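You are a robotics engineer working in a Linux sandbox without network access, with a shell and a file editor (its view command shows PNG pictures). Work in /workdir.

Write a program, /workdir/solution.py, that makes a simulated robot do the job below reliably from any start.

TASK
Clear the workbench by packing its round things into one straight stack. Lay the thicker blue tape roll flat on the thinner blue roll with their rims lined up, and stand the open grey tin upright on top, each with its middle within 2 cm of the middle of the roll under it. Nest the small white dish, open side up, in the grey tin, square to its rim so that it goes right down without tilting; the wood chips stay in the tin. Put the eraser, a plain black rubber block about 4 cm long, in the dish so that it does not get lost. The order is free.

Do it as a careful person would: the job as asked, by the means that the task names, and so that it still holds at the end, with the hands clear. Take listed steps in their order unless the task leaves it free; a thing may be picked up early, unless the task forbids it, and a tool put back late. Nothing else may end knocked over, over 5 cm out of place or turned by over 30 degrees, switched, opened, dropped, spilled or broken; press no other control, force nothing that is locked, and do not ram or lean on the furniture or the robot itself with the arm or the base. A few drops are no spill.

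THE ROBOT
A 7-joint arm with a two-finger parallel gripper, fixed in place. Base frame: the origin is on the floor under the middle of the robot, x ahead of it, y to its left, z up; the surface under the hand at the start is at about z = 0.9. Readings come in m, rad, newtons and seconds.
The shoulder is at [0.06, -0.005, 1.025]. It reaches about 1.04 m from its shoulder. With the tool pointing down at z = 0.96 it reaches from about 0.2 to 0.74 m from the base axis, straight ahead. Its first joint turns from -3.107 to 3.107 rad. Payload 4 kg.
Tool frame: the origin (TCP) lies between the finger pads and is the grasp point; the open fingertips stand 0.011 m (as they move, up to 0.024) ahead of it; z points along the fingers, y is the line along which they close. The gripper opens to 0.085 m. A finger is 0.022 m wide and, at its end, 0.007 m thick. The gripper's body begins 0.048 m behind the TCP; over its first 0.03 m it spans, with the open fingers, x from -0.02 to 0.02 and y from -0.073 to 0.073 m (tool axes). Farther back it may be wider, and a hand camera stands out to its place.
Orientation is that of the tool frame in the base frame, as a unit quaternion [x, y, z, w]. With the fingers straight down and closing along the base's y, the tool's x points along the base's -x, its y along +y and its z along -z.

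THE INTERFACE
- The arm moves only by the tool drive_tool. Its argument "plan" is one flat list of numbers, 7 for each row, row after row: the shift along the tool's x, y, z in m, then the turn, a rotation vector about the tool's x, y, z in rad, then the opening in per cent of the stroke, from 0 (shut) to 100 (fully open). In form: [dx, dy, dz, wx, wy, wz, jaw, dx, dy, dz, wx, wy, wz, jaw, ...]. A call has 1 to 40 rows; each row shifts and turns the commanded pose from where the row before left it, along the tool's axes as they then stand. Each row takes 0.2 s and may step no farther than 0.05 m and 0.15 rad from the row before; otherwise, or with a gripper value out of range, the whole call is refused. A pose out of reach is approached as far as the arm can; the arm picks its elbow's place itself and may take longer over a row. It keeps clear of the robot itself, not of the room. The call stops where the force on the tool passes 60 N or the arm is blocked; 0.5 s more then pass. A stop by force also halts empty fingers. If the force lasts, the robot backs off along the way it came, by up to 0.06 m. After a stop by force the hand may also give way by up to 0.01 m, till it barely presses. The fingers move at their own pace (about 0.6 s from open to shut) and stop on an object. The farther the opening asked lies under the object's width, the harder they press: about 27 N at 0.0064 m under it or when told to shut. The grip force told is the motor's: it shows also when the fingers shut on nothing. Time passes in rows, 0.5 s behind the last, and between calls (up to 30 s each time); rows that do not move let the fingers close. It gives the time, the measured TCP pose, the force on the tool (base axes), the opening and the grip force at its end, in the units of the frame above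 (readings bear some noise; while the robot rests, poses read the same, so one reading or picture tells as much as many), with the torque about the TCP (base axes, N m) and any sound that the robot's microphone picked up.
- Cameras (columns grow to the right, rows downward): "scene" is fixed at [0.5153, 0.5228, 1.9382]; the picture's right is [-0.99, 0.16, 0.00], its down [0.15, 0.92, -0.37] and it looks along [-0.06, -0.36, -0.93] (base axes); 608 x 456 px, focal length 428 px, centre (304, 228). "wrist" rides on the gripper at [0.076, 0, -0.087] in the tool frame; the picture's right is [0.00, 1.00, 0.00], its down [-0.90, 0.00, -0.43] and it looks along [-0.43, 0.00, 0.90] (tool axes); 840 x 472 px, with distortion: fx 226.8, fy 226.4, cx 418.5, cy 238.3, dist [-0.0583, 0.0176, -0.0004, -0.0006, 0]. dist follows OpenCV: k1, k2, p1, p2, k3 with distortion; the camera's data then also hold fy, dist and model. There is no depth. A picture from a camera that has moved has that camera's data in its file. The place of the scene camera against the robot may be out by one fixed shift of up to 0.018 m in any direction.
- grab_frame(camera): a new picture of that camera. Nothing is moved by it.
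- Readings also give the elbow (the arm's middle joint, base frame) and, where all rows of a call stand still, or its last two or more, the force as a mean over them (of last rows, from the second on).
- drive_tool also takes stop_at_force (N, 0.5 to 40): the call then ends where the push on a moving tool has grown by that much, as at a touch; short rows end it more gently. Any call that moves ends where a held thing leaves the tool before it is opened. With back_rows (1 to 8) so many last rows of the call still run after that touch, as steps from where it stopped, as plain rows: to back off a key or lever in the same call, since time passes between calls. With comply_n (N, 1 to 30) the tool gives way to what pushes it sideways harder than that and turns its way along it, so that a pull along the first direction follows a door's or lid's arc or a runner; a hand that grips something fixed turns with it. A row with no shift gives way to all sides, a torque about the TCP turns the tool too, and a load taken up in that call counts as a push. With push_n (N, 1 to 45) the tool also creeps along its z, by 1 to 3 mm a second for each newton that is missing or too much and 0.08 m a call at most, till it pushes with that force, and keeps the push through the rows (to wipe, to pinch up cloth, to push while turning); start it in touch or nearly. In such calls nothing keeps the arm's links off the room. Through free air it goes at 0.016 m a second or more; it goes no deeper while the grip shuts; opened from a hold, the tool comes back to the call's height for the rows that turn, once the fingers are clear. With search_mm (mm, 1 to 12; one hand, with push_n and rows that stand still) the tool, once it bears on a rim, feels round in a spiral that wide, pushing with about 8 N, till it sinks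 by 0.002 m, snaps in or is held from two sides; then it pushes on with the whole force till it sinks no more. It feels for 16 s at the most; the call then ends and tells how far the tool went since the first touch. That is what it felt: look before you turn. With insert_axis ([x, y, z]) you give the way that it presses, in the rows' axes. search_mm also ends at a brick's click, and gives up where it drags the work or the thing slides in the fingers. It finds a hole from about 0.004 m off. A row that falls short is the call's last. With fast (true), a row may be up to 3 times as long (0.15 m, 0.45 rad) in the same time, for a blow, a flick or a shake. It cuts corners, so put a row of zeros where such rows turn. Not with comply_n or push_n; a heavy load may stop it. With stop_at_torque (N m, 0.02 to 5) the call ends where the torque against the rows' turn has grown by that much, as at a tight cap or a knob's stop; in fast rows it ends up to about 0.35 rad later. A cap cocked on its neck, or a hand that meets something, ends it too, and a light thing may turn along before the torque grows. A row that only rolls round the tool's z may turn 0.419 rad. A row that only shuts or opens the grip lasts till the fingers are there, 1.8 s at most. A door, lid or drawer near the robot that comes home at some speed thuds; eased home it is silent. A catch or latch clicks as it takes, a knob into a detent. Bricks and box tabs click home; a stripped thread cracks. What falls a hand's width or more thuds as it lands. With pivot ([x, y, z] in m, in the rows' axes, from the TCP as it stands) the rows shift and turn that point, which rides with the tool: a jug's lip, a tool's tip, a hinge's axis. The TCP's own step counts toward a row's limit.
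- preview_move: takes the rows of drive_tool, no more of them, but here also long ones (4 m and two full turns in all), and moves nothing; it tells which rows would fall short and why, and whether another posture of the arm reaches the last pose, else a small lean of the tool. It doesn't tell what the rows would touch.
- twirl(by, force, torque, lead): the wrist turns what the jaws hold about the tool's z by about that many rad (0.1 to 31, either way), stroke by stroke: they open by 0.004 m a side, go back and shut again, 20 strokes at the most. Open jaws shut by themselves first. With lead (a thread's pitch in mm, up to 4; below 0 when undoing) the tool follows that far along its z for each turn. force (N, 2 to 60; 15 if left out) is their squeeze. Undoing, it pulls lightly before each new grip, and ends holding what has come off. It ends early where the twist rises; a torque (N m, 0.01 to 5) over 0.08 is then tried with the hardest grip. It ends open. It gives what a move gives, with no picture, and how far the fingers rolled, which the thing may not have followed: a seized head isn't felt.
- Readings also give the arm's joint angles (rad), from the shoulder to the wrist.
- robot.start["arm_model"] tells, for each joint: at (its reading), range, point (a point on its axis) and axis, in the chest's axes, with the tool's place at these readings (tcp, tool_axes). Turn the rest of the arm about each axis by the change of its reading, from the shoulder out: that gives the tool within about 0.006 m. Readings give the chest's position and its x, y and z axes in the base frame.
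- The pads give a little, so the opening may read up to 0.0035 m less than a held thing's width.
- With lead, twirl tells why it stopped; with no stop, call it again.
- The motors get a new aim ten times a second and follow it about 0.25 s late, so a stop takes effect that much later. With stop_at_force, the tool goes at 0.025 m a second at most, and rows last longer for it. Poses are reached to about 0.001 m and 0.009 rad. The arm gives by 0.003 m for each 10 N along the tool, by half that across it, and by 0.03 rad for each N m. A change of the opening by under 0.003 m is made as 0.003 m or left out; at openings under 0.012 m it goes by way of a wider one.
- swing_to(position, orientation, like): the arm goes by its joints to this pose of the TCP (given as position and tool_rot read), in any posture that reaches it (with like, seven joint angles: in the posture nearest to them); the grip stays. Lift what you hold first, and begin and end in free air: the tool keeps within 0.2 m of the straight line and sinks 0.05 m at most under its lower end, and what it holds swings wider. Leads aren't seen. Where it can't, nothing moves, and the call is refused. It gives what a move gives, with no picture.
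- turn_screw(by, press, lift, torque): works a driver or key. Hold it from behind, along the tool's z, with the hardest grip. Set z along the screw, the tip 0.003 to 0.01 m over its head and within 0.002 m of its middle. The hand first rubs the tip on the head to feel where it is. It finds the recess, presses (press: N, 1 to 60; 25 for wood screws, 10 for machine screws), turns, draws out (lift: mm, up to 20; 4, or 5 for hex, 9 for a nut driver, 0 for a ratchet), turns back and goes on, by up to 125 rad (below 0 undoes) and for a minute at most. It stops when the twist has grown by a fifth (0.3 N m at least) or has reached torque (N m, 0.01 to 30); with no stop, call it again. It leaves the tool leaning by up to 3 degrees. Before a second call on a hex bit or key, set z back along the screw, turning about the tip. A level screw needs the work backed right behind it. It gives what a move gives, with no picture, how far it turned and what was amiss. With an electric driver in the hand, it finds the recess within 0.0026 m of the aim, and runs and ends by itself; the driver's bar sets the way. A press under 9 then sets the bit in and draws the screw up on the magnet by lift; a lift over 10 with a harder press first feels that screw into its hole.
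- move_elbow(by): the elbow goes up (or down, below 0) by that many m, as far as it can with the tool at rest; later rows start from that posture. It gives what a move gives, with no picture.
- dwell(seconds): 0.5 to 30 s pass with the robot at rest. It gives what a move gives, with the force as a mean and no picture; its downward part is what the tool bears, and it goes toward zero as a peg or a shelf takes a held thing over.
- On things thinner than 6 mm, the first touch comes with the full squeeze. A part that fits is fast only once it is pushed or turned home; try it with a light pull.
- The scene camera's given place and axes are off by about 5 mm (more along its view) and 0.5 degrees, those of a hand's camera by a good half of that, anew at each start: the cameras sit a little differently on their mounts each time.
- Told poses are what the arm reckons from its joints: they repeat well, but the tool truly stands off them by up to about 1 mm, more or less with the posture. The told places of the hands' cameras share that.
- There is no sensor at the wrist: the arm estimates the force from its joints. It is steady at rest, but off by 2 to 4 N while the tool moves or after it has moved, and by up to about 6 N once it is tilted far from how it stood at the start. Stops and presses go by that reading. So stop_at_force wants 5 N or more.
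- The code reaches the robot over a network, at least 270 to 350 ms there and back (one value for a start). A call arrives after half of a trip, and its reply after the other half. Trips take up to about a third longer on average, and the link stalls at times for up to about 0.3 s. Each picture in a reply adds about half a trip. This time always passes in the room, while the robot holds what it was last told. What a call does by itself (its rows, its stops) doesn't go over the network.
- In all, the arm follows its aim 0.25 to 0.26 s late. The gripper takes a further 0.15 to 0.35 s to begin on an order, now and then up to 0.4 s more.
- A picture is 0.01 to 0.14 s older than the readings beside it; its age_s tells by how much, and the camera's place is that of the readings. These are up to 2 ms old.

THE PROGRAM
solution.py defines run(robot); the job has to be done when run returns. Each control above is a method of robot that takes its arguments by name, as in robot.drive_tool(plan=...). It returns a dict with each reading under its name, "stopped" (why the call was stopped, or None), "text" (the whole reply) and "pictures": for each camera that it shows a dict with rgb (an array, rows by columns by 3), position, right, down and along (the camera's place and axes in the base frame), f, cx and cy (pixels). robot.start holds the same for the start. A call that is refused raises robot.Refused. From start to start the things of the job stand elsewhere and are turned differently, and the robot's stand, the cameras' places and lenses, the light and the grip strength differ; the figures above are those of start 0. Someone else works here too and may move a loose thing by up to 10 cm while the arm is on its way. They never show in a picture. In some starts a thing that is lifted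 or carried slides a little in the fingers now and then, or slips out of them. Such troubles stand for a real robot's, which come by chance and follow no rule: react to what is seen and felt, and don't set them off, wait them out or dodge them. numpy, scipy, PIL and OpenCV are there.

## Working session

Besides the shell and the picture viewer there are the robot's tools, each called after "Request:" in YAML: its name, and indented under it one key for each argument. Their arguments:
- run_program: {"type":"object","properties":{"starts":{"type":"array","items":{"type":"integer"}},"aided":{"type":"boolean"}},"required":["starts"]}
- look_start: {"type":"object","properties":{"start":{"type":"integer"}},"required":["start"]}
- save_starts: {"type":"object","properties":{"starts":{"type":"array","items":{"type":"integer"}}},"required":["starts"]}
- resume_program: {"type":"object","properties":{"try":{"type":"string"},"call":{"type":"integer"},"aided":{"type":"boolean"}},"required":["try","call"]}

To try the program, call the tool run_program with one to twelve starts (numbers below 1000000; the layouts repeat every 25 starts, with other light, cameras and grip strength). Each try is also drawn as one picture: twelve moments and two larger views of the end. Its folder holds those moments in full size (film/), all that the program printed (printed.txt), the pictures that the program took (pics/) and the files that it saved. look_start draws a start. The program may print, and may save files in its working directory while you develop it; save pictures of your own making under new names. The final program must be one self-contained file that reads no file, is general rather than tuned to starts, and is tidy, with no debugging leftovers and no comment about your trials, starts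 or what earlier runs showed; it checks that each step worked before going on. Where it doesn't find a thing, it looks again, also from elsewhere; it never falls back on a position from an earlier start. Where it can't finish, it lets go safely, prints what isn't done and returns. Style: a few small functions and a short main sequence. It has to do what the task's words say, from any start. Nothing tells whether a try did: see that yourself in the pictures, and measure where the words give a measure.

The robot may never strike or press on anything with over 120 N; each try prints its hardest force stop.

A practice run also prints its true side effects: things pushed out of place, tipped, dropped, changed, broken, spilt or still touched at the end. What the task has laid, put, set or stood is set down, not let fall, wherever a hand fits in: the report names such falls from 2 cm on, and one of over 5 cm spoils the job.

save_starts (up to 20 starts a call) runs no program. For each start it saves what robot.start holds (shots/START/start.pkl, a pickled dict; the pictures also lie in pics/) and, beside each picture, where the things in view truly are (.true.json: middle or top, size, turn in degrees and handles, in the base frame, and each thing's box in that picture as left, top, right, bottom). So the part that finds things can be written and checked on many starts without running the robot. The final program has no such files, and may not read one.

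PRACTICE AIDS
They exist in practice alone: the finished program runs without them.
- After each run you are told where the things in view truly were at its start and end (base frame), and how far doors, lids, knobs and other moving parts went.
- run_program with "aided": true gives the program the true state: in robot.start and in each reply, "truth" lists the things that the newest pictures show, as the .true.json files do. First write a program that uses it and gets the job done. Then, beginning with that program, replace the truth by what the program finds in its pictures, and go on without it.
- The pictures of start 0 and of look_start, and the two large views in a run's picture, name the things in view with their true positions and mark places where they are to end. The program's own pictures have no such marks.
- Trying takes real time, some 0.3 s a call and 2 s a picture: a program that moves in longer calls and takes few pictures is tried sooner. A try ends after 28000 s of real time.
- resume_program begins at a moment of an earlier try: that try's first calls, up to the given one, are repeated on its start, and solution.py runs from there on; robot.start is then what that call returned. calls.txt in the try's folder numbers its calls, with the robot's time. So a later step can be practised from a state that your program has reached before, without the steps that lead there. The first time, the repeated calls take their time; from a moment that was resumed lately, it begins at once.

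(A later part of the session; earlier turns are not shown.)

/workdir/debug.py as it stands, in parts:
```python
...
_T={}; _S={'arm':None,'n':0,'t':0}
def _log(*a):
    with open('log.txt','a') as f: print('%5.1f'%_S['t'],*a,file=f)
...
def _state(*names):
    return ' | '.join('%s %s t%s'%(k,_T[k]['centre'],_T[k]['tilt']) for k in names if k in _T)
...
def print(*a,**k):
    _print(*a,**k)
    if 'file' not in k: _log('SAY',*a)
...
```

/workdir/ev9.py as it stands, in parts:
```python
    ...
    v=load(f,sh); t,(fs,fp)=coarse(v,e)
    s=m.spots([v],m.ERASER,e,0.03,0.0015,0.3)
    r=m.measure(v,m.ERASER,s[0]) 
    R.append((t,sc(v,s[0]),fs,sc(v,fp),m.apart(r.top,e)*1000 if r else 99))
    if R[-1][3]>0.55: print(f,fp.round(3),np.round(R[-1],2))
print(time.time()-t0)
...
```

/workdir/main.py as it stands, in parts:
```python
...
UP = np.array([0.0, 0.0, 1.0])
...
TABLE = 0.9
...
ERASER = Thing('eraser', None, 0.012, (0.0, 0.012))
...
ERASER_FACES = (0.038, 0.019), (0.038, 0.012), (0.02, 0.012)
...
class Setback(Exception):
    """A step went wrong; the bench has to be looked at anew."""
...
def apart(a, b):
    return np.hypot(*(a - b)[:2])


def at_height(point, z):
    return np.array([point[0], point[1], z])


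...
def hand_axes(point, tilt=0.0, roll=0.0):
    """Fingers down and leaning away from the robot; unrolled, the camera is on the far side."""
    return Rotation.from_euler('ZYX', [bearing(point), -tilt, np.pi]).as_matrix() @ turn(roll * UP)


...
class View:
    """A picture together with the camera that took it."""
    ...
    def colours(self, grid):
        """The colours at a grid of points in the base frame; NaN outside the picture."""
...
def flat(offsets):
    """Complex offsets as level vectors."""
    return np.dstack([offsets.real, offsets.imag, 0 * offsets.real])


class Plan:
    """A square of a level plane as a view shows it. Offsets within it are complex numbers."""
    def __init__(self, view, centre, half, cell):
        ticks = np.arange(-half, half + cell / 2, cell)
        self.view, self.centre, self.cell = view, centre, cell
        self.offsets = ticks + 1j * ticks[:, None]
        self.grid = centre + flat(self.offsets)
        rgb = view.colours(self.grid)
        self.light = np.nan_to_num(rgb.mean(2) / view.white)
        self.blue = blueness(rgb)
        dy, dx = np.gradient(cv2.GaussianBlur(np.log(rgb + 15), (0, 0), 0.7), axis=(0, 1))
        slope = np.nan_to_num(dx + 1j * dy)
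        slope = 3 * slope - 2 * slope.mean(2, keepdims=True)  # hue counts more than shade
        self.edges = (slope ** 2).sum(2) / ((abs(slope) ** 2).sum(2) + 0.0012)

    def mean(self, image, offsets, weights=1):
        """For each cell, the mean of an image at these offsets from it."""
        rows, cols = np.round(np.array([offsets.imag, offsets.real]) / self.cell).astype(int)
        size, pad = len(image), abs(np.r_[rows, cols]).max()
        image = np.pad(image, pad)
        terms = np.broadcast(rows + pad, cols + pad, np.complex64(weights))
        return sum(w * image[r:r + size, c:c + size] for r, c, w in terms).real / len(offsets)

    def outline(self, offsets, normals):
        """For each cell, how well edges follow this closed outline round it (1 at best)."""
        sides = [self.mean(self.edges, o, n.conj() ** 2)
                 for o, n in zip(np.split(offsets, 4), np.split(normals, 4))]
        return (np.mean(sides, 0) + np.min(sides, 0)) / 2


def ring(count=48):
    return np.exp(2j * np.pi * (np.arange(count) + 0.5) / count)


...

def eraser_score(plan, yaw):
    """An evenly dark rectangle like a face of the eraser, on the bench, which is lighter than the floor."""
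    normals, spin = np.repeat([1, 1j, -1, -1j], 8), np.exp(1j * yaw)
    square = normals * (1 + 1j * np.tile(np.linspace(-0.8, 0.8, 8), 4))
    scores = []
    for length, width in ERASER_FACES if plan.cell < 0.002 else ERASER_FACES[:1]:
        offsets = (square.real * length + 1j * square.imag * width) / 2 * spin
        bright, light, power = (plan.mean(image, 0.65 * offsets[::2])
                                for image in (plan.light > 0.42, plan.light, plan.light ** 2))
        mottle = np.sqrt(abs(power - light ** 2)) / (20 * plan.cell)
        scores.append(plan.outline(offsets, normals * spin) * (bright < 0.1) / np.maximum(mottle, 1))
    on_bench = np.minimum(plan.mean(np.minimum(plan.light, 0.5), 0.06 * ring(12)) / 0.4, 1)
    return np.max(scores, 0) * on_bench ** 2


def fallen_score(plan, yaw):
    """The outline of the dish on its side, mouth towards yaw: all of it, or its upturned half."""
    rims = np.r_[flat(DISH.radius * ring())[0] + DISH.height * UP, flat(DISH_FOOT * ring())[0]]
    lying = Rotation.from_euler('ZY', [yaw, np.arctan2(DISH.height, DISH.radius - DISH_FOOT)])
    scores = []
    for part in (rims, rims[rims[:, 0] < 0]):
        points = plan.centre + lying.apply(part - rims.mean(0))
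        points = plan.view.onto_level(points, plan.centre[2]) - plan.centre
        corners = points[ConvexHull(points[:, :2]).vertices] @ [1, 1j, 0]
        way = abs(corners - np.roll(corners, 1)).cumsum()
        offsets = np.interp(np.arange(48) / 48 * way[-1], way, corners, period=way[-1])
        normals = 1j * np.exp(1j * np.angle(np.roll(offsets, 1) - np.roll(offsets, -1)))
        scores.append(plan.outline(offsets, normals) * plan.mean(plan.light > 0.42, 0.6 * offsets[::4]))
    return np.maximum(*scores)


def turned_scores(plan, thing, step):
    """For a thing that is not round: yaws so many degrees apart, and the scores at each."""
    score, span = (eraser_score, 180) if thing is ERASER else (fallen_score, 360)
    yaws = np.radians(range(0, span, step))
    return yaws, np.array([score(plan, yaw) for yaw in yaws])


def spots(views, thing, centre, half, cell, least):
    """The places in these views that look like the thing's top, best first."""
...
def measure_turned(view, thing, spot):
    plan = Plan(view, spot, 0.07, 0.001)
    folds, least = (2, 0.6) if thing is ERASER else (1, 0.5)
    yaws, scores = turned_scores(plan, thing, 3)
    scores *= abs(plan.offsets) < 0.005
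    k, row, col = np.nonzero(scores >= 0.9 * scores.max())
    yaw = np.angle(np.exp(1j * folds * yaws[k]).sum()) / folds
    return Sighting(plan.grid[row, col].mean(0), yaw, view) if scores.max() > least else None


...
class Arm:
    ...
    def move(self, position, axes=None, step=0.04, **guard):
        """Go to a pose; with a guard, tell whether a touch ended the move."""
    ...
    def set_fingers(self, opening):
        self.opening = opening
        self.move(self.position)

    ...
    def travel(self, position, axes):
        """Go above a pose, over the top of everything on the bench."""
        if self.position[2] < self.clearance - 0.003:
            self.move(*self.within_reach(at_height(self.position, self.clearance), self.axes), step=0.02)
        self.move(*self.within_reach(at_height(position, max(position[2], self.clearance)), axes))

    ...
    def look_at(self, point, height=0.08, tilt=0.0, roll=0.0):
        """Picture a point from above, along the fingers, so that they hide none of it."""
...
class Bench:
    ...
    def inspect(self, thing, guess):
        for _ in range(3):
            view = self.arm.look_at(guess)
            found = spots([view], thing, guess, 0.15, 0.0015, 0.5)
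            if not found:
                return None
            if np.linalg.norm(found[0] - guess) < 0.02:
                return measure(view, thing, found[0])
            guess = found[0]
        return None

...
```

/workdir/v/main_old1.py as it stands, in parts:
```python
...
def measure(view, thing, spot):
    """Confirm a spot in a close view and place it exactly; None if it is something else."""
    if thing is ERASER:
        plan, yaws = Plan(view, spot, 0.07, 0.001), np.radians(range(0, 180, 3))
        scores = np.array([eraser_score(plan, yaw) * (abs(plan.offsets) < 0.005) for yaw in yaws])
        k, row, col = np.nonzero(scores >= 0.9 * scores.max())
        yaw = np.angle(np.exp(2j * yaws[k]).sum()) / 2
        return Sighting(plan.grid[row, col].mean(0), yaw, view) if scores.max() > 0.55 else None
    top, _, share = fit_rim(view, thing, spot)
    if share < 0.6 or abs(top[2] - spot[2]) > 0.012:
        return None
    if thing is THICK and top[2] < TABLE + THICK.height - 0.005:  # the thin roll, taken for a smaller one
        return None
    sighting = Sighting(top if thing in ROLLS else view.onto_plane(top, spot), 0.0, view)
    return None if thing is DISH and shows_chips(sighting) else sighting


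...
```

```bash
cd /workdir && sed -i "s/    r=m.measure(v,m.ERASER,s\[0\]) $/    if not s: print('NONE',f,e,t); s=[m.at_height(e,0.918)]\n    r=m.measure(v,m.ERASER,s[0])/" ev9.py && python3 ev9.py
```

```text
NONE runs/012_start24/pics/057_wrist.png [0.338 0.627 0.914] 0.7846641
NONE runs/012_start3/pics/074_wrist.png [0.268 0.627 0.914] 0.7805078
NONE runs/014_start12/pics/060_wrist.png [0.303 0.663 0.914] 0.7781627
NONE runs/014_start3/pics/088_wrist.png [0.268 0.627 0.914] 0.8349337
NONE runs/014_start6/pics/067_wrist.png [0.338 0.627 0.914] 0.73161024
NONE runs/014_start9/pics/075_wrist.png [0.303 0.663 0.914] 0.67371356
NONE runs/015_start10/pics/074_wrist.png [0.268 0.627 0.914] 0.73162246
NONE runs/015_start13/pics/077_wrist.png [0.338 0.627 0.914] 0.73581284
NONE runs/015_start16/pics/073_wrist.png [0.303 0.592 0.914] 0.73342144
NONE runs/015_start17/pics/062_wrist.png [0.303 0.663 0.914] 0.67831945
NONE runs/015_start19/pics/064_wrist.png [0.303 0.592 0.914] 0.80944836
NONE runs/015_start20/pics/067_wrist.png [0.303 0.592 0.914] 0.75374734
NONE runs/015_start21/pics/063_wrist.png [0.339 0.627 0.914] 0.72842157
NONE runs/015_start22/pics/073_wrist.png [0.338 0.627 0.914] 0.606578
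NONE runs/015_start23/pics/062_wrist.png [0.303 0.592 0.914] 0.7932079
NONE runs/015_start25/pics/055_wrist.png [0.303 0.592 0.914] 0.7865419
NONE runs/015_start26/pics/069_wrist.png [0.303 0.592 0.914] 0.7584778
NONE runs/015_start27/pics/061_wrist.png [0.303 0.592 0.914] 0.7945285
runs/015_start27/pics/061_wrist.png [0.288 0.574 0.924] [0.79 0.86 0.6  0.62 0.72]
NONE runs/020_start28/pics/062_wrist.png [0.268 0.627 0.914] 0.82543296
NONE runs/020_start29/pics/064_wrist.png [0.268 0.627 0.914] 0.7078197
runs/020_start29/pics/064_wrist.png [0.253 0.611 0.924] [0.71 0.77 0.53 0.56 1.32]
NONE runs/020_start30/pics/069_wrist.png [0.303 0.592 0.914] 0.6501374
NONE runs/020_start31/pics/062_wrist.png [0.338 0.627 0.914] 0.7671225
runs/020_start31/pics/062_wrist.png [0.323 0.609 0.924] [0.77 0.84 0.57 0.56 1.14]
NONE runs/020_start32/pics/071_wrist.png [0.303 0.592 0.914] 0.7511827
runs/020_start32/pics/071_wrist.png [0.27  0.544 0.912] [0.75 0.84 0.56 0.55 1.12]
NONE runs/020_start33/pics/076_wrist.png [0.303 0.592 0.914] 0.734725
NONE runs/020_start34/pics/067_wrist.png [0.303 0.663 0.914] 0.7751006
runs/020_start34/pics/067_wrist.png [0.272 0.614 0.912] [0.78 0.86 0.63 0.55 0.64]
NONE runs/020_start35/pics/085_wrist.png [0.268 0.627 0.914] 0.7966478
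NONE runs/020_start37/pics/078_wrist.png [0.303 0.663 0.914] 0.67981505
NONE runs/020_start38/pics/071_wrist.png [0.338 0.627 0.914] 0.79507923
NONE runs/021_start1/pics/060_wrist.png [0.303 0.592 0.914] 0.7033117
NONE runs/021_start14/pics/059_wrist.png [0.303 0.592 0.914] 0.7912264
NONE runs/021_start15/pics/070_wrist.png [0.268 0.627 0.914] 0.7948364
NONE runs/021_start2/pics/066_wrist.png [0.303 0.592 0.914] 0.7982298
NONE runs/021_start37/pics/081_wrist.png [0.303 0.663 0.914] 0.76414585
NONE runs/021_start4/pics/064_wrist.png [0.268 0.627 0.914] 0.7442442
NONE runs/021_start5/pics/098_wrist.png [0.303 0.592 0.914] 0.7370074
NONE runs/021_start8/pics/078_wrist.png [0.303 0.592 0.914] 0.6826891
NONE runs/023_start105/pics/064_wrist.png [0.303 0.592 0.914] 0.73180145
NONE runs/023_start107/pics/083_wrist.png [0.303 0.592 0.914] 0.7336234
NONE runs/023_start109/pics/078_wrist.png [0.303 0.663 0.914] 0.78177154
NONE runs/023_start111/pics/063_wrist.png [ 0.733 -0.162  0.914] 0.80828595
NONE runs/026_start112/pics/060_wrist.png [0.303 0.663 0.914] 0.83877325
runs/026_start112/pics/060_wrist.png [0.288 0.645 0.924] [0.84 0.81 0.56 0.57 0.67]
NONE runs/026_start113/pics/062_wrist.png [0.338 0.627 0.914] 0.72362876
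runs/026_start113/pics/062_wrist.png [0.322 0.609 0.912] [0.72 0.82 0.63 0.55 0.68]
NONE runs/026_start114/pics/062_wrist.png [0.303 0.592 0.914] 0.4809082
NONE runs/026_start115/pics/081_wrist.png [0.268 0.627 0.914] 0.77999556
NONE runs/026_start116/pics/059_wrist.png [0.303 0.592 0.914] 0.7485451
runs/026_start116/pics/059_wrist.png [0.287 0.576 0.924] [0.75 0.79 0.6  0.6  0.72]
NONE runs/026_start117/pics/068_wrist.png [0.303 0.663 0.914] 0.73048145
NONE runs/026_start119/pics/072_wrist.png [0.303 0.592 0.914] 0.7862972
NONE runs/026_start120/pics/076_wrist.png [0.303 0.592 0.914] 0.7275716
runs/026_start120/pics/076_wrist.png [0.288 0.573 0.924] [0.73 0.82 0.66 0.59 1.4 ]
NONE runs/026_start121/pics/059_wrist.png [0.338 0.627 0.914] 0.620575
NONE runs/026_start122/pics/076_wrist.png [0.338 0.627 0.914] 0.8101717
NONE runs/026_start123/pics/079_wrist.png [0.303 0.592 0.914] 0.6753876
NONE runs/028_start125/pics/074_wrist.png [0.303 0.592 0.914] 0.66655695
NONE runs/028_start126/pics/058_wrist.png [0.303 0.592 0.914] 0.7376906
NONE runs/028_start127/pics/088_wrist.png [0.303 0.592 0.914] 0.7058128
NONE runs/028_start128/pics/061_wrist.png [0.268 0.627 0.914] 0.6888577
NONE runs/028_start129/pics/083_wrist.png [0.268 0.627 0.914] 0.7833936
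NONE runs/028_start130/pics/063_wrist.png [0.303 0.592 0.914] 0.7495098
NONE runs/028_start131/pics/065_wrist.png [0.338 0.627 0.914] 0.75240254
NONE runs/028_start132/pics/062_wrist.png [0.303 0.592 0.914] 0.6630014
NONE runs/028_start133/pics/059_wrist.png [0.303 0.592 0.914] 0.7344126
NONE runs/028_start136/pics/129_wrist.png [ 0.733 -0.162  0.914] 0.8009151
NONE runs/028_start137/pics/060_wrist.png [0.303 0.663 0.914] 0.7258162
NONE runs/029_start124/pics/072_wrist.png [0.338 0.627 0.914] 0.68315107
runs/029_start124/pics/072_wrist.png [0.305 0.581 0.912] [0.68 0.8  0.64 0.56 1.2 ]
NONE runs/030_start138/pics/070_wrist.png [0.339 0.627 0.914] 0.7372527
NONE runs/030_start139/pics/064_wrist.png [0.303 0.592 0.914] 0.7630808
runs/030_start139/pics/064_wrist.png [0.288 0.573 0.924] [0.76 0.76 0.59 0.58 1.05]
NONE runs/030_start140/pics/062_wrist.png [0.268 0.627 0.914] 0.71272665
NONE runs/030_start141/pics/060_wrist.png [0.303 0.592 0.914] 0.78307915
NONE runs/030_start142/pics/060_wrist.png [0.303 0.663 0.914] 0.7266018
NONE runs/030_start145/pics/060_wrist.png [0.303 0.592 0.914] 0.77331245
NONE runs/030_start161/pics/060_wrist.png [ 0.733 -0.162  0.914] 0.68273157
NONE runs/031_start0/pics/027_wrist.png [0.303 0.592 0.914] 0.56899965
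NONE runs/031_start1/pics/025_wrist.png [0.303 0.592 0.914] 0.7265706
NONE runs/031_start2/pics/035_wrist.png [0.303 0.592 0.914] 0.6782917
NONE runs/031_start3/pics/033_wrist.png [0.268 0.627 0.914] 0.80685586
NONE runs/031_start4/pics/036_wrist.png [0.268 0.627 0.914] 0.76820487
NONE runs/031_start5/pics/026_wrist.png [0.303 0.592 0.914] 0.67834455
NONE runs/032_start1/pics/025_wrist.png [0.303 0.592 0.914] 0.7441696
NONE runs/032_start12/pics/031_wrist.png [0.303 0.663 0.914] 0.73687947
NONE runs/032_start5/pics/027_wrist.png [0.303 0.592 0.914] 0.68231183
NONE runs/032_start7/pics/032_wrist.png [0.303 0.592 0.914] 0.80502945
107.59884142875671
true coarse [0.48 0.59 0.68 0.74 0.8  0.83 0.84]
true fine [0.61 0.68 0.75 0.81 0.86 0.87 0.88]
false coarse [0.43 0.44 0.46 0.53 0.59 0.64 0.66]
false fine [0.34 0.37 0.39 0.49 0.56 0.59 0.62]
err [0.29 0.36 0.56 1.07 1.77 2.21 2.33]
85 0.52 (np.float32(0.60574484), (np.float32(0.47456908), array([0.244, 0.568, 0.912])))
91 0.55 (np.float32(0.61096174), (np.float32(0.36806312), array([0.253, 0.58 , 0.924])))
104 0.47 (np.float32(0.57608056), (np.float32(0.33564013), array([0.2485, 0.571 , 0.924 ])))
119 0.52 (np.float32(0.57847685), (np.float32(0.34284595), array([0.2515, 0.5785, 0.924 ])))
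89 (np.float32(0.80183625), (np.float32(0.35620126), array([ 0.8015, -0.0795,  0.924 ]))) 0.88 (array([ 0.737 , -0.1258,  0.912 ]), np.float64(23.0))
96 (np.float32(0.81415945), (np.float32(0.27260306), array([ 0.7085, -0.222 ,  0.924 ]))) 0.89 (array([ 0.7382, -0.1264,  0.924 ]), np.float64(22.0))
126 (np.float32(0.8078633), (np.float32(0.3294286), array([ 0.8015, -0.078 ,  0.924 ]))) 0.9 (array([ 0.737, -0.126,  0.912]), np.float64(22.0))
130 (np.float32(0.8142282), (np.float32(0.39914), array([ 0.704, -0.198,  0.924]))) 0.9 (array([ 0.7383, -0.1264,  0.924 ]), np.float64(22.0))
```

```bash
cd /workdir && cat > ev10.py <<'E'
import json,glob,numpy as np,main as m,main_v3 as o,pickle,time
from PIL import Image
def load(p,sh=(0,0,0),M=m):
    d=json.load(open(p[:-4]+'.json')); d['rgb']=np.array(Image.open(p).convert('RGB')); return M.View(d,sh)
T,F,keep=pickle.load(open('v/er.pkl','rb'))
tiles=[]
for f,sh,e in keep:
    if f.split('/')[1] not in ('026_start114','031_start0','015_start22','026_start121'): continue
    out=[]
    for M in (o,m):
        v=load(f,sh,M)
        out.append(max((M.turned_scores(p:=M.Plan(v,m.at_height(e,z),0.08,0.0015),M.ERASER,10)[1].max(0)*(abs(p.offsets)<0.008)).max() for z in (0.912,0.924)))
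    p=m.Plan(v,m.at_height(e,0.92),0.06,0.0004)
    print(f,np.round(out,2),v.white,np.minimum(np.nan_to_num(v.colours(e+m.flat(0.06*m.ring(12))).mean(2)/v.white),0.5).mean()/0.4)
    tiles.append(np.nan_to_num(v.colours(p.grid)).astype(np.uint8)[:300,:300])
Image.fromarray(np.hstack(tiles)).save('v/er2.png')
E
python3 ev10.py
```

```text
runs/015_start22/pics/073_wrist.png [0.63 0.63] 254.63783 1.1308185
runs/026_start114/pics/062_wrist.png [0.49 0.49] 247.51639 1.0471743
runs/026_start121/pics/059_wrist.png [0.61 0.61] 230.47627 1.0416973
runs/031_start0/pics/027_wrist.png [0.56 0.56] 232.93118 1.0586665
```

View /workdir/v/er2.png

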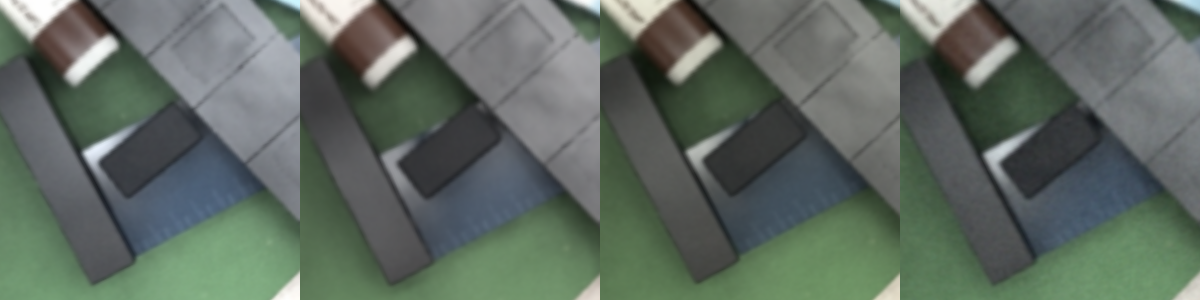

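```bash
cd /workdir && python3 - <<'E'
s=open('main.py').read()
old=s[s.index('def eraser_score'):s.index('def fallen_score')]
new='''def eraser_score(plan, yaw):
    """An evenly black rectangle like a face of the eraser, on the bench, which is lighter than the floor."""
    normals, spin = np.repeat([1, 1j, -1, -1j], 8), np.exp(1j * yaw)
    square = normals * (1 + 1j * np.tile(np.linspace(-0.8, 0.8, 8), 4))
    scores = []
    for length, width in ERASER_FACES if plan.cell < 0.002 else ERASER_FACES[:1]:
        offsets = (square.real * length + 1j * square.imag * width) / 2 * spin
        glow, power = (plan.mean(plan.glow ** n, 0.65 * offsets[::2]) for n in (1, 2))
        pale, mottled = glow / 0.3, np.sqrt(abs(power - glow ** 2)) / (20 * plan.cell)
        scores.append(plan.outline(offsets, normals * spin) / np.maximum(np.maximum(pale ** 2, mottled), 1))
    on_bench = np.minimum(plan.mean(np.minimum(plan.light, 0.5), 0.06 * ring(12)) / 0.4, 1)
    return np.max(scores, 0) * on_bench ** 2


'''
s=s.replace(old,new)
s=s.replace('''        self.light = np.nan_to_num(rgb.mean(2) / view.white)
''','''        self.light = np.nan_to_num(rgb.mean(2) / view.white)
        self.glow = np.nan_to_num(rgb.max(2) / view.white)  # of the strongest colour
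''')
open('main.py','w').write(s)
e=open('ev9.py').read()
e=e.replace("e,0.03,0.0015,0.3)","e,0.08,0.0015,0.3); s=[q for q in s if m.apart(q,e)<0.01]").replace("R[-1][3]>0.55","R[-1][3]>0.48")
open('ev9.py','w').write(e)
E
python3 ev9.py; sed -n 20,60p ev2.py; ls shots | wc -l
```

```text
runs/020_start38/pics/071_wrist.png [0.28  0.597 0.912] [0.8  0.85 0.56 0.5  1.45]
runs/021_start2/pics/066_wrist.png [0.243 0.562 0.912] [0.8  0.82 0.49 0.48 2.56]
runs/026_start117/pics/068_wrist.png [0.245 0.633 0.912] [0.73 0.8  0.52 0.52 1.64]
93.15306329727173
true coarse [0.48 0.59 0.68 0.74 0.8  0.83 0.84]
true fine [0.61 0.67 0.72 0.81 0.87 0.89 0.9 ]
false coarse [0.28 0.31 0.34 0.41 0.47 0.5  0.56]
false fine [0.27 0.28 0.32 0.38 0.45 0.49 0.52]
err [0.24 0.38 0.62 1.31 1.97 2.52 3.  ]
85 0.37 (np.float32(0.3519001), (np.float32(0.4416252), array([0.244, 0.568, 0.912])))
91 0.31 (np.float32(0.3172485), (np.float32(0.23666666), array([0.259, 0.487, 0.924])))
104 0.3 (np.float32(0.29931697), (np.float32(0.22248992), array([0.259, 0.487, 0.924])))
119 0.3 (np.float32(0.30939087), (np.float32(0.23749922), array([0.2665, 0.61  , 0.912 ])))
89 (np.float32(0.80183625), (np.float32(0.35620126), array([ 0.8015, -0.0795,  0.924 ]))) 0.88 (array([ 0.737 , -0.1258,  0.912 ]), np.float64(23.0))
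96 (np.float32(0.81415945), (np.float32(0.27260306), array([ 0.7085, -0.222 ,  0.924 ]))) 0.89 (array([ 0.7381, -0.1262,  0.924 ]), np.float64(22.0))
126 (np.float32(0.8078633), (np.float32(0.3294286), array([ 0.8015, -0.078 ,  0.924 ]))) 0.9 (array([ 0.737, -0.126,  0.912]), np.float64(22.0))
130 (np.float32(0.8142282), (np.float32(0.39914), array([ 0.704, -0.198,  0.924]))) 0.9 (array([ 0.7383, -0.1264,  0.924 ]), np.float64(22.0))
    for i,(s,p) in enumerate(best):
        if m.apart(p,c)<0.05: return i,round(float(s),2)
    return '-',0
for d in sys.argv[1:]:
    recs=[json.loads(l) for l in open(d+'/pics.jsonl')]
    sc=[r for r in recs if r['cam']=='scene']; files=sorted(glob.glob(d+'/pics/*_scene.png'))
    v0=load(files[0]); out=[]
    for r,f in zip(sc,files[1:]):
        th=TH[r['want']]
        if th is m.ERASER and len(sys.argv)>14: continue
        c=np.array(recs[-1]['truth'][r['want']]['centre'] if r['want'] not in r['truth'] else r['truth'][r['want']]['centre'])
        a,b=scored(load(f),th),scored(v0,th)
        out.append('%s %s/%s/%s'%(r['want'][:5],rank(a,c)[0],rank(b,c)[0],rank(a+b,c)[0]))
    print(d[5:],' | '.join(out),flush=True)
40
```

```bash
cd /workdir && python3 - <<'E'
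s=open('main.py').read()
s=s.replace('''    plan = Plan(view, spot, 0.07, 0.001)
    folds, least = (2, 0.6) if thing is ERASER else (1, 0.5)
''','''    plan, folds = Plan(view, spot, 0.07, 0.001), 2 if thing is ERASER else 1
''').replace("if scores.max() > least else None","if scores.max() > 0.55 else None")
s=s.replace("guess, 0.15, 0.0015, 0.5)","guess, 0.15, 0.0015, 0.45)")
open('main.py','w').write(s)
E
cat > ev11.py <<'E'
import json,glob,numpy as np,main as m,main_v3 as o,pickle
from PIL import Image
def load(p,M):
    d=json.load(open(p[:-4]+'.json')); d['rgb']=np.array(Image.open(p).convert('RGB')); return M.View(d)
T,F,keep=pickle.load(open('v/er.pkl','rb'))
out=[]
for f,sh,e in keep[::2]:
    d=f.split('/pics')[0]; n=int(f[-13:-10])
    sc=[g for g in sorted(glob.glob(d+'/pics/*scene.png')) if int(g.split('/')[-1].split('_')[0])<n]
    r=[]
    for M in (o,m):
        S=M.spots([load(sc[0],M),load(sc[-1],M)],M.ERASER,M.SHOULDER+[0.4,0,0],0.9,0.0025,0.35)
        r.append(next((i for i,s in enumerate(S) if m.apart(s,e)<0.06),'-'))
    out.append('%s:%s>%s'%(d[5:].replace('_start','/'),*r))
print(' '.join(out))
E
time python3 ev11.py
```

```text
012/24:0>0 014/12:0>0 014/6:1>1 015/10:1>1 015/16:1>0 015/19:0>0 015/21:0>0 015/23:0>0 015/26:0>0 020/28:1>1 020/30:1>1 020/32:0>0 020/34:0>0 020/37:0>2 021/1:1>1 021/15:0>0 021/37:1>2 021/5:0>0 023/105:0>0 023/109:1>1 026/112:0>0 026/114:0>0 026/116:0>0 026/119:0>0 026/121:0>0 026/123:0>0 028/126:0>0 028/128:0>0 028/130:0>0 028/132:0>0 028/136:0>0 029/124:0>0 030/139:1>0 030/141:0>0 030/145:0>0 031/0:0>0 031/2:1>2 031/4:1>1 032/1:1>1 032/5:1>0
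real	3m27.981s
user	3m20.782s
sys	0m7.517s
```

```bash
cd /workdir && cat > tip2.py <<'E'

# ======================= practice harness: lay the eraser on its edge or end =======================
_pick2=pick; _done=[]
def pick(a,th,s,d):
    _pick2(a,th,s,d)
    if th is not ERASER or _done: return
    _done.append(1)
    others=[np.array(_T[k]['centre']) for k in ('tin','dish','thin roll')]
    c=np.mean(others,0); e=np.array(_T['eraser']['centre'])
    cands=[c+[x,y,0] for x in np.arange(-.06,.061,.02) for y in np.arange(-.06,.061,.02)]
    p=at_height(max(cands,key=lambda q:min(apart(q,o) for o in others)),TABLE+0.075)
    edge=int(a.robot.start['position'][0]*1e4)%3>0
    ax=hand_axes(p,0.9,np.pi/2 if edge else 0)
    a.travel(p,hand_axes(p,0.3,np.pi/2 if edge else 0)); a.move(a.position,ax); a.move(p,step=0.01)
    a.load=None; a.set_fingers(0.04); a.move(p+0.1*UP)
    a.look_at(p); _log('SAY DROPPED',edge,_state('eraser'))
    raise Setback('harness')
E
cat main.py debug.py tip2.py > solution.py
```

```text
(no output)
```

Request:
run_program:
  starts: [0,2,4,7,13,14]
  aided: true

```text
start 0: the program ran to its end; ended at 358 s after 186 calls; force stops 0; side effects: none; picture: runs/039_start0/film.png
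truly, at the start (base frame, m): blue masking tape roll middle [0.48, 0.37, 0.971], turned -45.0 degrees; masking tape middle [0.699, 0.198, 0.912], turned 42.0 degrees; scrap tin middle [0.664, -0.084, 0.93], turned -63.0 degrees; white oil dish middle [0.62, 0.04, 0.918], turned 40.0 degrees; black eraser middle [0.303, 0.592, 0.914], turned -39.0 degrees; fret spacing card middle [0.425, 0.21, 0.902], turned -107.0 degrees; blue pencil middle [0.381, 0.32, 0.906], turned -117.0 degrees; mahogany offcut middle [0.228, 0.281, 0.933], turned -90.0 degrees; wooden handscrew clamp middle [0.438, 0.387, 0.925], turned -108.0 degrees; inner handscrew handle middle [0.38, 0.39, 0.927], turned to -0.0 degrees (shut 0.0, open 360.0); outer handscrew handle middle [0.553, 0.333, 0.926], turned to -0.0 degrees (shut 0.0, open 360.0); handscrew jaw middle [0.49, 0.386, 0.925], turned to -0.0 degrees (shut -12.0, open 38.0); spiral notepad middle [0.336, 0.428, 0.905], turned -111.0 degrees; loose ebony fretboard middle [0.268, 0.483, 0.912], turned -132.0 degrees; wood chip middle [0.648, -0.092, 0.908], turned -63.0 degrees; wood chip middle [0.664, -0.084, 0.908], turned -59.0 degrees
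truly, at the end (base frame, m): blue masking tape roll middle [0.701, 0.201, 0.949], turned -67.0 degrees; masking tape middle [0.699, 0.198, 0.912], turned 42.0 degrees; scrap tin middle [0.704, 0.195, 1.003], turned -37.0 degrees; white oil dish middle [0.704, 0.196, 1.019], turned 53.0 degrees; black eraser middle [0.704, 0.199, 1.014], turned -164.0 degrees; wood chip middle [0.692, 0.181, 0.981], turned -37.0 degrees; fret spacing card middle [0.425, 0.21, 0.902], turned -107.0 degrees; outer handscrew handle middle [0.553, 0.333, 0.926], turned to -0.0 degrees (shut 0.0, open 360.0); blue pencil middle [0.381, 0.32, 0.906], turned -117.0 degrees; wooden handscrew clamp middle [0.438, 0.387, 0.925], turned -108.0 degrees; handscrew jaw middle [0.49, 0.386, 0.925], turned to -0.0 degrees (shut -12.0, open 38.0); inner handscrew handle middle [0.38, 0.39, 0.927], turned to 0.0 degrees (shut 0.0, open 360.0); mahogany offcut middle [0.228, 0.281, 0.933], turned -90.0 degrees; spiral notepad middle [0.336, 0.428, 0.905], turned -111.0 degrees
truly, parts that move: inner handscrew handle turns from 0 (shut) to 360 (open) degrees: -0 at the start, -0 to -0 on the way, 0 at the end; outer handscrew handle turns from 0 (shut) to 360 (open) degrees: -0 at the start, -0 to -0 on the way, -0 at the end; handscrew jaw turns from -12 (shut) to 38 (open) degrees: -0 at the start, -0 to -0 on the way, -0 at the end
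Setback: harness
Setback: a finger came down on the eraser
Setback: the fingers missed the eraser
Setback: the fingers missed the eraser
Done.

start 2: the program ran to its end; ended at 301 s after 161 calls; force stops 0; side effects: none; picture: runs/039_start2/film.png
truly, at the start (base frame, m): blue masking tape roll middle [0.48, 0.37, 0.971], turned -45.0 degrees; masking tape middle [0.718, 0.227, 0.912], turned -136.0 degrees; scrap tin middle [0.574, -0.102, 0.93], turned 104.0 degrees; white oil dish middle [0.527, 0.05, 0.918], turned 23.0 degrees; black eraser middle [0.303, 0.592, 0.914], turned -39.0 degrees; mahogany offcut middle [0.228, 0.282, 0.933], turned -90.0 degrees; inner handscrew handle middle [0.38, 0.39, 0.927], turned to -0.0 degrees (shut 0.0, open 360.0); loose ebony fretboard middle [0.268, 0.483, 0.912], turned -132.0 degrees; blue pencil middle [0.381, 0.32, 0.906], turned -117.0 degrees; spiral notepad middle [0.336, 0.429, 0.905], turned -111.0 degrees; green bench mat middle [0.247, 0.483, 0.901], turned -45.0 degrees; wooden handscrew clamp middle [0.438, 0.387, 0.925], turned -108.0 degrees; small glue bottle middle [0.246, 0.52, 0.911], turned -133.0 degrees; fret spacing card middle [0.425, 0.211, 0.902], turned -107.0 degrees; guitar neck middle [0.04, 0.516, 0.976], turned 63.0 degrees; handscrew jaw middle [0.49, 0.386, 0.925], turned to -0.0 degrees (shut -12.0, open 38.0)
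truly, at the end (base frame, m): blue masking tape roll middle [0.718, 0.228, 0.949], turned -63.0 degrees; masking tape middle [0.718, 0.227, 0.912], turned -136.0 degrees; scrap tin middle [0.72, 0.223, 1.003], turned 133.0 degrees; white oil dish middle [0.721, 0.223, 1.014], turned 30.0 degrees; black eraser middle [0.72, 0.222, 1.006], turned -167.0 degrees; fret spacing card middle [0.425, 0.211, 0.902], turned -107.0 degrees; outer handscrew handle middle [0.553, 0.333, 0.926], turned to 0.0 degrees (shut 0.0, open 360.0); blue pencil middle [0.381, 0.32, 0.906], turned -117.0 degrees; wooden handscrew clamp middle [0.438, 0.387, 0.925], turned -108.0 degrees; handscrew jaw middle [0.49, 0.386, 0.925], turned to -0.0 degrees (shut -12.0, open 38.0); inner handscrew handle middle [0.38, 0.39, 0.927], turned to -0.0 degrees (shut 0.0, open 360.0); mahogany offcut middle [0.228, 0.282, 0.933], turned -90.0 degrees; spiral notepad middle [0.336, 0.429, 0.905], turned -111.0 degrees
truly, parts that move: inner handscrew handle turns from 0 (shut) to 360 (open) degrees: -0 at the start, -0 to -0 on the way, -0 at the end; handscrew jaw turns from -12 (shut) to 38 (open) degrees: -0 at the start, -0 to -0 on the way, -0 at the end; outer handscrew handle turns from 0 (shut) to 360 (open) degrees: -0 at the start, -0 to -0 on the way, 0 at the end
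Setback: harness
Done.

start 4: the program ran to its end; ended at 293 s after 147 calls; force stops 0; side effects: none; picture: runs/039_start4/film.png
truly, at the start (base frame, m): blue masking tape roll middle [0.445, 0.405, 0.971], turned -45.0 degrees; masking tape middle [0.601, 0.194, 0.912], turned -148.0 degrees; scrap tin middle [0.696, -0.1, 0.93], turned -147.0 degrees; white oil dish middle [0.52, 0.06, 0.918], turned 101.0 degrees; black eraser middle [0.268, 0.627, 0.914], turned -39.0 degrees; wood chip middle [0.686, -0.085, 0.908], turned -147.0 degrees; wood chip middle [0.696, -0.1, 0.908], turned -143.0 degrees; fret spacing card middle [0.389, 0.246, 0.902], turned -107.0 degrees; wood chip middle [0.706, -0.115, 0.908], turned -139.0 degrees
truly, at the end (base frame, m): blue masking tape roll middle [0.601, 0.196, 0.949], turned -72.0 degrees; masking tape middle [0.601, 0.194, 0.912], turned -148.0 degrees; scrap tin middle [0.603, 0.189, 1.003], turned -120.0 degrees; white oil dish middle [0.603, 0.189, 1.015], turned 111.0 degrees; black eraser middle [0.603, 0.191, 1.007], turned -159.0 degrees; fret spacing card middle [0.389, 0.246, 0.902], turned -107.0 degrees; outer handscrew handle middle [0.518, 0.369, 0.926], turned to 0.0 degrees (shut 0.0, open 360.0); blue pencil middle [0.346, 0.356, 0.906], turned -117.0 degrees; handscrew jaw middle [0.455, 0.421, 0.925], turned to -0.0 degrees (shut -12.0, open 38.0); wooden handscrew clamp middle [0.402, 0.422, 0.925], turned -108.0 degrees; inner handscrew handle middle [0.345, 0.425, 0.927], turned to -0.0 degrees (shut 0.0, open 360.0); mahogany offcut middle [0.193, 0.317, 0.933], turned -90.0 degrees
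truly, parts that move: outer handscrew handle turns from 0 (shut) to 360 (open) degrees: -0 at the start, -0 to -0 on the way, 0 at the end; handscrew jaw turns from -12 (shut) to 38 (open) degrees: -0 at the start, -0 to -0 on the way, -0 at the end; inner handscrew handle turns from 0 (shut) to 360 (open) degrees: -0 at the start, -0 to -0 on the way, -0 at the end; blue bar clamp pad slides from 0 (shut) to 25 (open) mm: -0 at the start, -0 to -0 on the way, -0 at the end
Setback: harness
Done.

start 7: the program ran to its end; ended at 305 s after 159 calls; force stops 0; side effects: none; picture: runs/039_start7/film.png
truly, at the start (base frame, m): blue masking tape roll middle [0.48, 0.37, 0.971], turned -45.0 degrees; masking tape middle [0.691, 0.308, 0.912], turned -52.0 degrees; scrap tin middle [0.794, 0.082, 0.93], turned -115.0 degrees; white oil dish middle [0.585, -0.007, 0.918], turned -112.0 degrees; black eraser middle [0.303, 0.592, 0.914], turned -39.0 degrees; mahogany offcut middle [0.228, 0.282, 0.933], turned -90.0 degrees; guitar neck middle [0.04, 0.516, 0.976], turned 63.0 degrees; loose ebony fretboard middle [0.268, 0.483, 0.912], turned -132.0 degrees; green bench mat middle [0.247, 0.483, 0.901], turned -45.0 degrees; spiral notepad middle [0.336, 0.429, 0.905], turned -111.0 degrees; small glue bottle middle [0.246, 0.52, 0.911], turned -133.0 degrees; inner handscrew handle middle [0.38, 0.39, 0.927], turned to -0.0 degrees (shut 0.0, open 360.0); blue pencil middle [0.381, 0.32, 0.906], turned -117.0 degrees; wooden handscrew clamp middle [0.438, 0.387, 0.925], turned -108.0 degrees; try square middle [0.338, 0.562, 0.911], turned -28.0 degrees; fret spacing card middle [0.425, 0.211, 0.902], turned -107.0 degrees
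truly, at the end (base frame, m): blue masking tape roll middle [0.69, 0.308, 0.949], turned -55.0 degrees; masking tape middle [0.691, 0.308, 0.912], turned -52.0 degrees; scrap tin middle [0.692, 0.303, 1.003], turned -95.0 degrees; white oil dish middle [0.692, 0.304, 1.018], turned -86.0 degrees; black eraser middle [0.693, 0.305, 1.01], turned -155.0 degrees; fret spacing card middle [0.425, 0.211, 0.902], turned -107.0 degrees; outer handscrew handle middle [0.553, 0.333, 0.926], turned to -0.0 degrees (shut 0.0, open 360.0); blue pencil middle [0.381, 0.32, 0.906], turned -117.0 degrees; wooden handscrew clamp middle [0.438, 0.387, 0.925], turned -108.0 degrees; handscrew jaw middle [0.49, 0.386, 0.925], turned to -0.0 degrees (shut -12.0, open 38.0); inner handscrew handle middle [0.38, 0.39, 0.927], turned to 0.0 degrees (shut 0.0, open 360.0); mahogany offcut middle [0.228, 0.282, 0.933], turned -90.0 degrees; spiral notepad middle [0.336, 0.429, 0.905], turned -111.0 degrees; loose ebony fretboard middle [0.268, 0.483, 0.912], turned -132.0 degrees
truly, parts that move: inner handscrew handle turns from 0 (shut) to 360 (open) degrees: -0 at the start, -0 to -0 on the way, 0 at the end; outer handscrew handle turns from 0 (shut) to 360 (open) degrees: -0 at the start, -0 to -0 on the way, -0 at the end; handscrew jaw turns from -12 (shut) to 38 (open) degrees: -0 at the start, -0 to -0 on the way, -0 at the end
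Setback: harness
Setback: the fingers missed the eraser
Done.

start 13: the program ran to its end; ended at 292 s after 150 calls; force stops 0; side effects: none; picture: runs/039_start13/film.png
truly, at the start (base frame, m): blue masking tape roll middle [0.516, 0.405, 0.971], turned -45.0 degrees; masking tape middle [0.827, 0.179, 0.912], turned 92.0 degrees; scrap tin middle [0.798, 0.014, 0.93], turned -134.0 degrees; white oil dish middle [0.56, 0.064, 0.918], turned -27.0 degrees; black eraser middle [0.338, 0.627, 0.914], turned -39.0 degrees; mahogany offcut middle [0.263, 0.317, 0.933], turned -90.0 degrees; blue pencil middle [0.416, 0.356, 0.906], turned -117.0 degrees; fret spacing card middle [0.46, 0.246, 0.902], turned -107.0 degrees; inner handscrew handle middle [0.416, 0.425, 0.927], turned to -0.0 degrees (shut 0.0, open 360.0); wooden handscrew clamp middle [0.473, 0.422, 0.925], turned -108.0 degrees; spiral notepad middle [0.371, 0.464, 0.905], turned -111.0 degrees; handscrew jaw middle [0.525, 0.421, 0.925], turned to -0.0 degrees (shut -12.0, open 38.0); outer handscrew handle middle [0.588, 0.369, 0.926], turned to -0.0 degrees (shut 0.0, open 360.0); loose ebony fretboard middle [0.303, 0.518, 0.912], turned -132.0 degrees; green bench mat middle [0.282, 0.519, 0.901], turned -45.0 degrees; small glue bottle middle [0.281, 0.555, 0.911], turned -133.0 degrees
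truly, at the end (base frame, m): blue masking tape roll middle [0.828, 0.177, 0.949], turned -67.0 degrees; masking tape middle [0.827, 0.178, 0.912], turned 92.0 degrees; scrap tin middle [0.83, 0.171, 1.003], turned -119.0 degrees; white oil dish middle [0.83, 0.171, 1.015], turned -16.0 degrees; black eraser middle [0.83, 0.171, 1.006], turned -161.0 degrees; fret spacing card middle [0.46, 0.246, 0.902], turned -107.0 degrees; outer handscrew handle middle [0.588, 0.369, 0.926], turned to 0.0 degrees (shut 0.0, open 360.0); blue pencil middle [0.416, 0.356, 0.906], turned -117.0 degrees; mahogany offcut middle [0.263, 0.317, 0.933], turned -90.0 degrees; wooden handscrew clamp middle [0.473, 0.422, 0.925], turned -108.0 degrees; handscrew jaw middle [0.525, 0.421, 0.925], turned to 0.0 degrees (shut -12.0, open 38.0); inner handscrew handle middle [0.416, 0.425, 0.927], turned to -0.0 degrees (shut 0.0, open 360.0)
truly, parts that move: inner handscrew handle turns from 0 (shut) to 360 (open) degrees: -0 at the start, -0 to -0 on the way, -0 at the end; handscrew jaw turns from -12 (shut) to 38 (open) degrees: -0 at the start, -0 to -0 on the way, 0 at the end; outer handscrew handle turns from 0 (shut) to 360 (open) degrees: -0 at the start, -0 to -0 on the way, 0 at the end
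Setback: harness
Done.

start 14: the program ran to its end; ended at 282 s after 147 calls; force stops 0; side effects: none; picture: runs/039_start14/film.png
truly, at the start (base frame, m): blue masking tape roll middle [0.48, 0.37, 0.971], turned -45.0 degrees; masking tape middle [0.782, 0.077, 0.912], turned 38.0 degrees; scrap tin middle [0.657, -0.111, 0.93], turned -121.0 degrees; white oil dish middle [0.521, 0.05, 0.918], turned -170.0 degrees; black eraser middle [0.303, 0.592, 0.914], turned -39.0 degrees; blue pencil middle [0.381, 0.32, 0.906], turned -117.0 degrees; inner handscrew handle middle [0.38, 0.39, 0.927], turned to -0.0 degrees (shut 0.0, open 360.0); mahogany offcut middle [0.228, 0.282, 0.933], turned -90.0 degrees; wooden handscrew clamp middle [0.438, 0.387, 0.925], turned -108.0 degrees; fret spacing card middle [0.425, 0.211, 0.902], turned -107.0 degrees; handscrew jaw middle [0.49, 0.386, 0.925], turned to -0.0 degrees (shut -12.0, open 38.0); outer handscrew handle middle [0.553, 0.333, 0.926], turned to -0.0 degrees (shut 0.0, open 360.0); spiral notepad middle [0.336, 0.429, 0.905], turned -111.0 degrees; loose ebony fretboard middle [0.268, 0.483, 0.912], turned -132.0 degrees; green bench mat middle [0.247, 0.483, 0.901], turned -45.0 degrees; small glue bottle middle [0.246, 0.52, 0.911], turned -133.0 degrees
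truly, at the end (base frame, m): blue masking tape roll middle [0.782, 0.076, 0.949], turned -75.0 degrees; masking tape middle [0.782, 0.077, 0.912], turned 38.0 degrees; scrap tin middle [0.781, 0.069, 1.003], turned -103.0 degrees; white oil dish middle [0.781, 0.069, 1.015], turned -180.0 degrees; black eraser middle [0.78, 0.069, 1.006], turned 177.0 degrees; fret spacing card middle [0.425, 0.211, 0.902], turned -107.0 degrees; outer handscrew handle middle [0.553, 0.333, 0.926], turned to -0.0 degrees (shut 0.0, open 360.0); blue pencil middle [0.381, 0.32, 0.906], turned -117.0 degrees; handscrew jaw middle [0.49, 0.386, 0.925], turned to -0.0 degrees (shut -12.0, open 38.0); wooden handscrew clamp middle [0.438, 0.387, 0.925], turned -108.0 degrees
truly, parts that move: inner handscrew handle turns from 0 (shut) to 360 (open) degrees: -0 at the start, -0 to -0 on the way, -0 at the end; handscrew jaw turns from -12 (shut) to 38 (open) degrees: -0 at the start, -0 to -0 on the way, -0 at the end; outer handscrew handle turns from 0 (shut) to 360 (open) degrees: -0 at the start, -0 to -0 on the way, -0 at the end
Setback: harness
Done.
```

```bash
cd /workdir && for k in 0 2 4 7 13 14; do echo "== $k"; sed -n '/DROPPED/,/LOOSE/p' runs/039_start$k/log.txt | grep -E "DROPPED|FOUND eraser|SAY|SETTLE|PICKED|LOOSE|MOVED" | grep -v harness | sed 's/  */ /g' | cut -c1-140; done; sed -n '/DROPPED/,/LOOSE/p' runs/039_start0/log.txt | grep -B4 -E "missed|came down"| sed 's/  */ /g' | cut -c1-130
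```

```text
== 0
123.9 SAY DROPPED True eraser [0.799, 0.104, 0.906] t0
149.4 FOUND eraser [0.7981 0.1058 0.924 ] err [-0.9 1.8 12. ] yaw err 0.6 calls 9
158.5 MOVED eraser [0.799, 0.104, 0.906] [0.866, 0.107, 0.906] tilt 0 tcp before 0.134 after 0.058
158.5 SETTLE 26.1 -
158.5 SAY Setback: a finger came down on the eraser
160.3 MOVED eraser [0.866, 0.107, 0.906] [0.884, 0.109, 0.906] tilt 0 tcp before 0.093 after 0.154
174.6 FOUND eraser [0.8826 0.1095 0.912 ] err [-1.4 0.5 0. ] yaw err 0.1 calls 6
187.5 SETTLE 6.2 -
189.9 MOVED eraser [0.884, 0.109, 0.906] [0.893, 0.111, 0.906] tilt 0 tcp before 0.028 after 0.028
191.5 SAY Setback: the fingers missed the eraser
203.2 FOUND eraser [0.8874 0.1114 0.924 ] err [-5.6 0.4 12. ] yaw err -0.2 calls 2
215.4 SETTLE -5.0 -
219.6 MOVED eraser [0.895, 0.112, 0.906] [0.88, 0.108, 0.91] tilt 90 tcp before 0.032 after 0.031
219.6 SAY Setback: the fingers missed the eraser
231.3 FOUND eraser [0.8809 0.1093 0.912 ] err [ 0.9 1.3 -4. ] yaw err 0.0 calls 2
243.5 SETTLE 6.0 -
247.9 PICKED tool tilt 26 w 0.0125 eraser [0.883, 0.109, 0.934] t101
262.5 SETTLE 10.8 eraser
266.5 LOOSE eraser [0.621, 0.042, 0.914] t90
== 2
141.1 SAY DROPPED True eraser [0.686, 0.027, 0.906] t0
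168.2 FOUND eraser [0.6841 0.0265 0.924 ] err [-1.9 -0.5 12. ] yaw err 0.7 calls 11
180.3 SETTLE -inf -
185.1 PICKED tool tilt 0 w 0.0187 eraser [0.684, 0.026, 0.931] t0
199.8 SETTLE 0.3 eraser
204.4 LOOSE eraser [0.524, 0.05, 0.91] t0
== 4
133.0 SAY DROPPED True eraser [0.718, 0.06, 0.906] t180
154.9 FOUND eraser [0.7187 0.0597 0.924 ] err [ 0.7 -0.3 12. ] yaw err 0.6 calls 7
167.3 SETTLE -inf -
171.6 PICKED tool tilt 0 w 0.0184 eraser [0.718, 0.06, 0.931] t180
188.5 SETTLE -0.8 eraser
192.7 LOOSE eraser [0.521, 0.061, 0.91] t180
== 7
122.1 SAY DROPPED False eraser [0.67, 0.126, 0.906] t180
144.6 FOUND eraser [0.6692 0.1261 0.912 ] err [-0.8 0.1 0. ] yaw err 0.6 calls 7
153.8 MOVED eraser [0.67, 0.126, 0.906] [0.695, 0.176, 0.906] tilt 180 tcp before 0.134 after 0.038
156.7 SETTLE -3.3 -
160.9 SAY Setback: the fingers missed the eraser
174.6 FOUND eraser [0.6945 0.1765 0.924 ] err [-0.5 0.5 12. ] yaw err -0.7 calls 4
186.1 SETTLE -inf -
191.2 PICKED tool tilt 0 w 0.0185 eraser [0.696, 0.176, 0.932] t180
206.1 SETTLE -1.1 eraser
210.7 LOOSE eraser [0.587, -0.006, 0.91] t180
== 13
134.4 SAY DROPPED True eraser [0.633, 0.133, 0.906] t0
156.2 FOUND eraser [0.6332 0.1328 0.924 ] err [ 0.2 -0.2 12. ] yaw err 0.2 calls 7
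168.6 SETTLE -inf -
172.5 PICKED tool tilt 0 w 0.0182 eraser [0.633, 0.133, 0.931] t1
187.6 SETTLE 1.7 eraser
191.8 LOOSE eraser [0.56, 0.064, 0.91] t0
== 14
124.7 SAY DROPPED False eraser [0.685, 0.026, 0.906] t0
149.7 FOUND eraser [0.685 0.0255 0.924 ] err [-0. -0.5 12. ] yaw err 0.2 calls 9
160.1 SETTLE -inf -
164.6 PICKED tool tilt 0 w 0.0184 eraser [0.684, 0.026, 0.929] t1
179.2 SETTLE 5.5 eraser
183.8 LOOSE eraser [0.52, 0.051, 0.91] t0
153.5 mv 79 [0.7933 0.1052 1.0395] F [0.3, -1.1, -2.0] w 0.0345 j [ 0.1 0.9 -0.1 0.5 0. 1.4 1.5] 
158.5 MOVED eraser [0.799, 0.104, 0.906] [0.866, 0.107, 0.906] tilt 0 tcp before 0.134 after 0.058
158.5 mv 80 G [0.7928 0.1048 0.964 ] F [1.9, -0.6, 1.6] w 0.0345 j [ 0.1 1. -0. 0.6 0. 1.4 1.5] stopped in row 21: the force on th
158.5 SETTLE 26.1 -
158.5 SAY Setback: a finger came down on the eraser
--
188.5 mv 95 [0.8747 0.1086 0.9325] F [1.1, -0.4, 1.6] w 0.0345 j [ 0.2 1.1 0.4 0.5 -0.4 1.1 -1.3] 
189.9 MOVED eraser [0.884, 0.109, 0.906] [0.893, 0.111, 0.906] tilt 0 tcp before 0.028 after 0.028
189.9 mv 96 [0.8747 0.1087 0.9322] F [1.3, -0.6, 1.6] w 0.0052 j [ 0.2 1.1 0.4 0.5 -0.4 1.1 -1.3] 
191.5 mv 97 [0.8747 0.1087 0.9322] F [1.1, -0.5, 1.7] w 0.0339 j [ 0.2 1.1 0.4 0.5 -0.4 1.1 -1.3] 
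191.5 SAY Setback: the fingers missed the eraser
--
216.5 mv 108 [0.8776 0.1098 0.933 ] F [1.8, -0.8, 1.1] w 0.0339 j [ 0.3 1.1 0.5 0.7 -0.5 1. -1.2] 
218.2 mv 109 [0.8776 0.11 0.9336] F [1.3, -1.1, 2.7] w 0.0064 j [ 0.3 1. 0.5 0.7 -0.5 1. -1.2] 
219.6 MOVED eraser [0.895, 0.112, 0.906] [0.88, 0.108, 0.91] tilt 90 tcp before 0.032 after 0.031
219.6 mv 110 [0.8779 0.1097 0.9319] F [-0.9, 0.5, 0.2] w 0.0339 j [ 0.3 1.1 0.5 0.7 -0.5 1. -1.2] 
219.6 SAY Setback: the fingers missed the eraser
```

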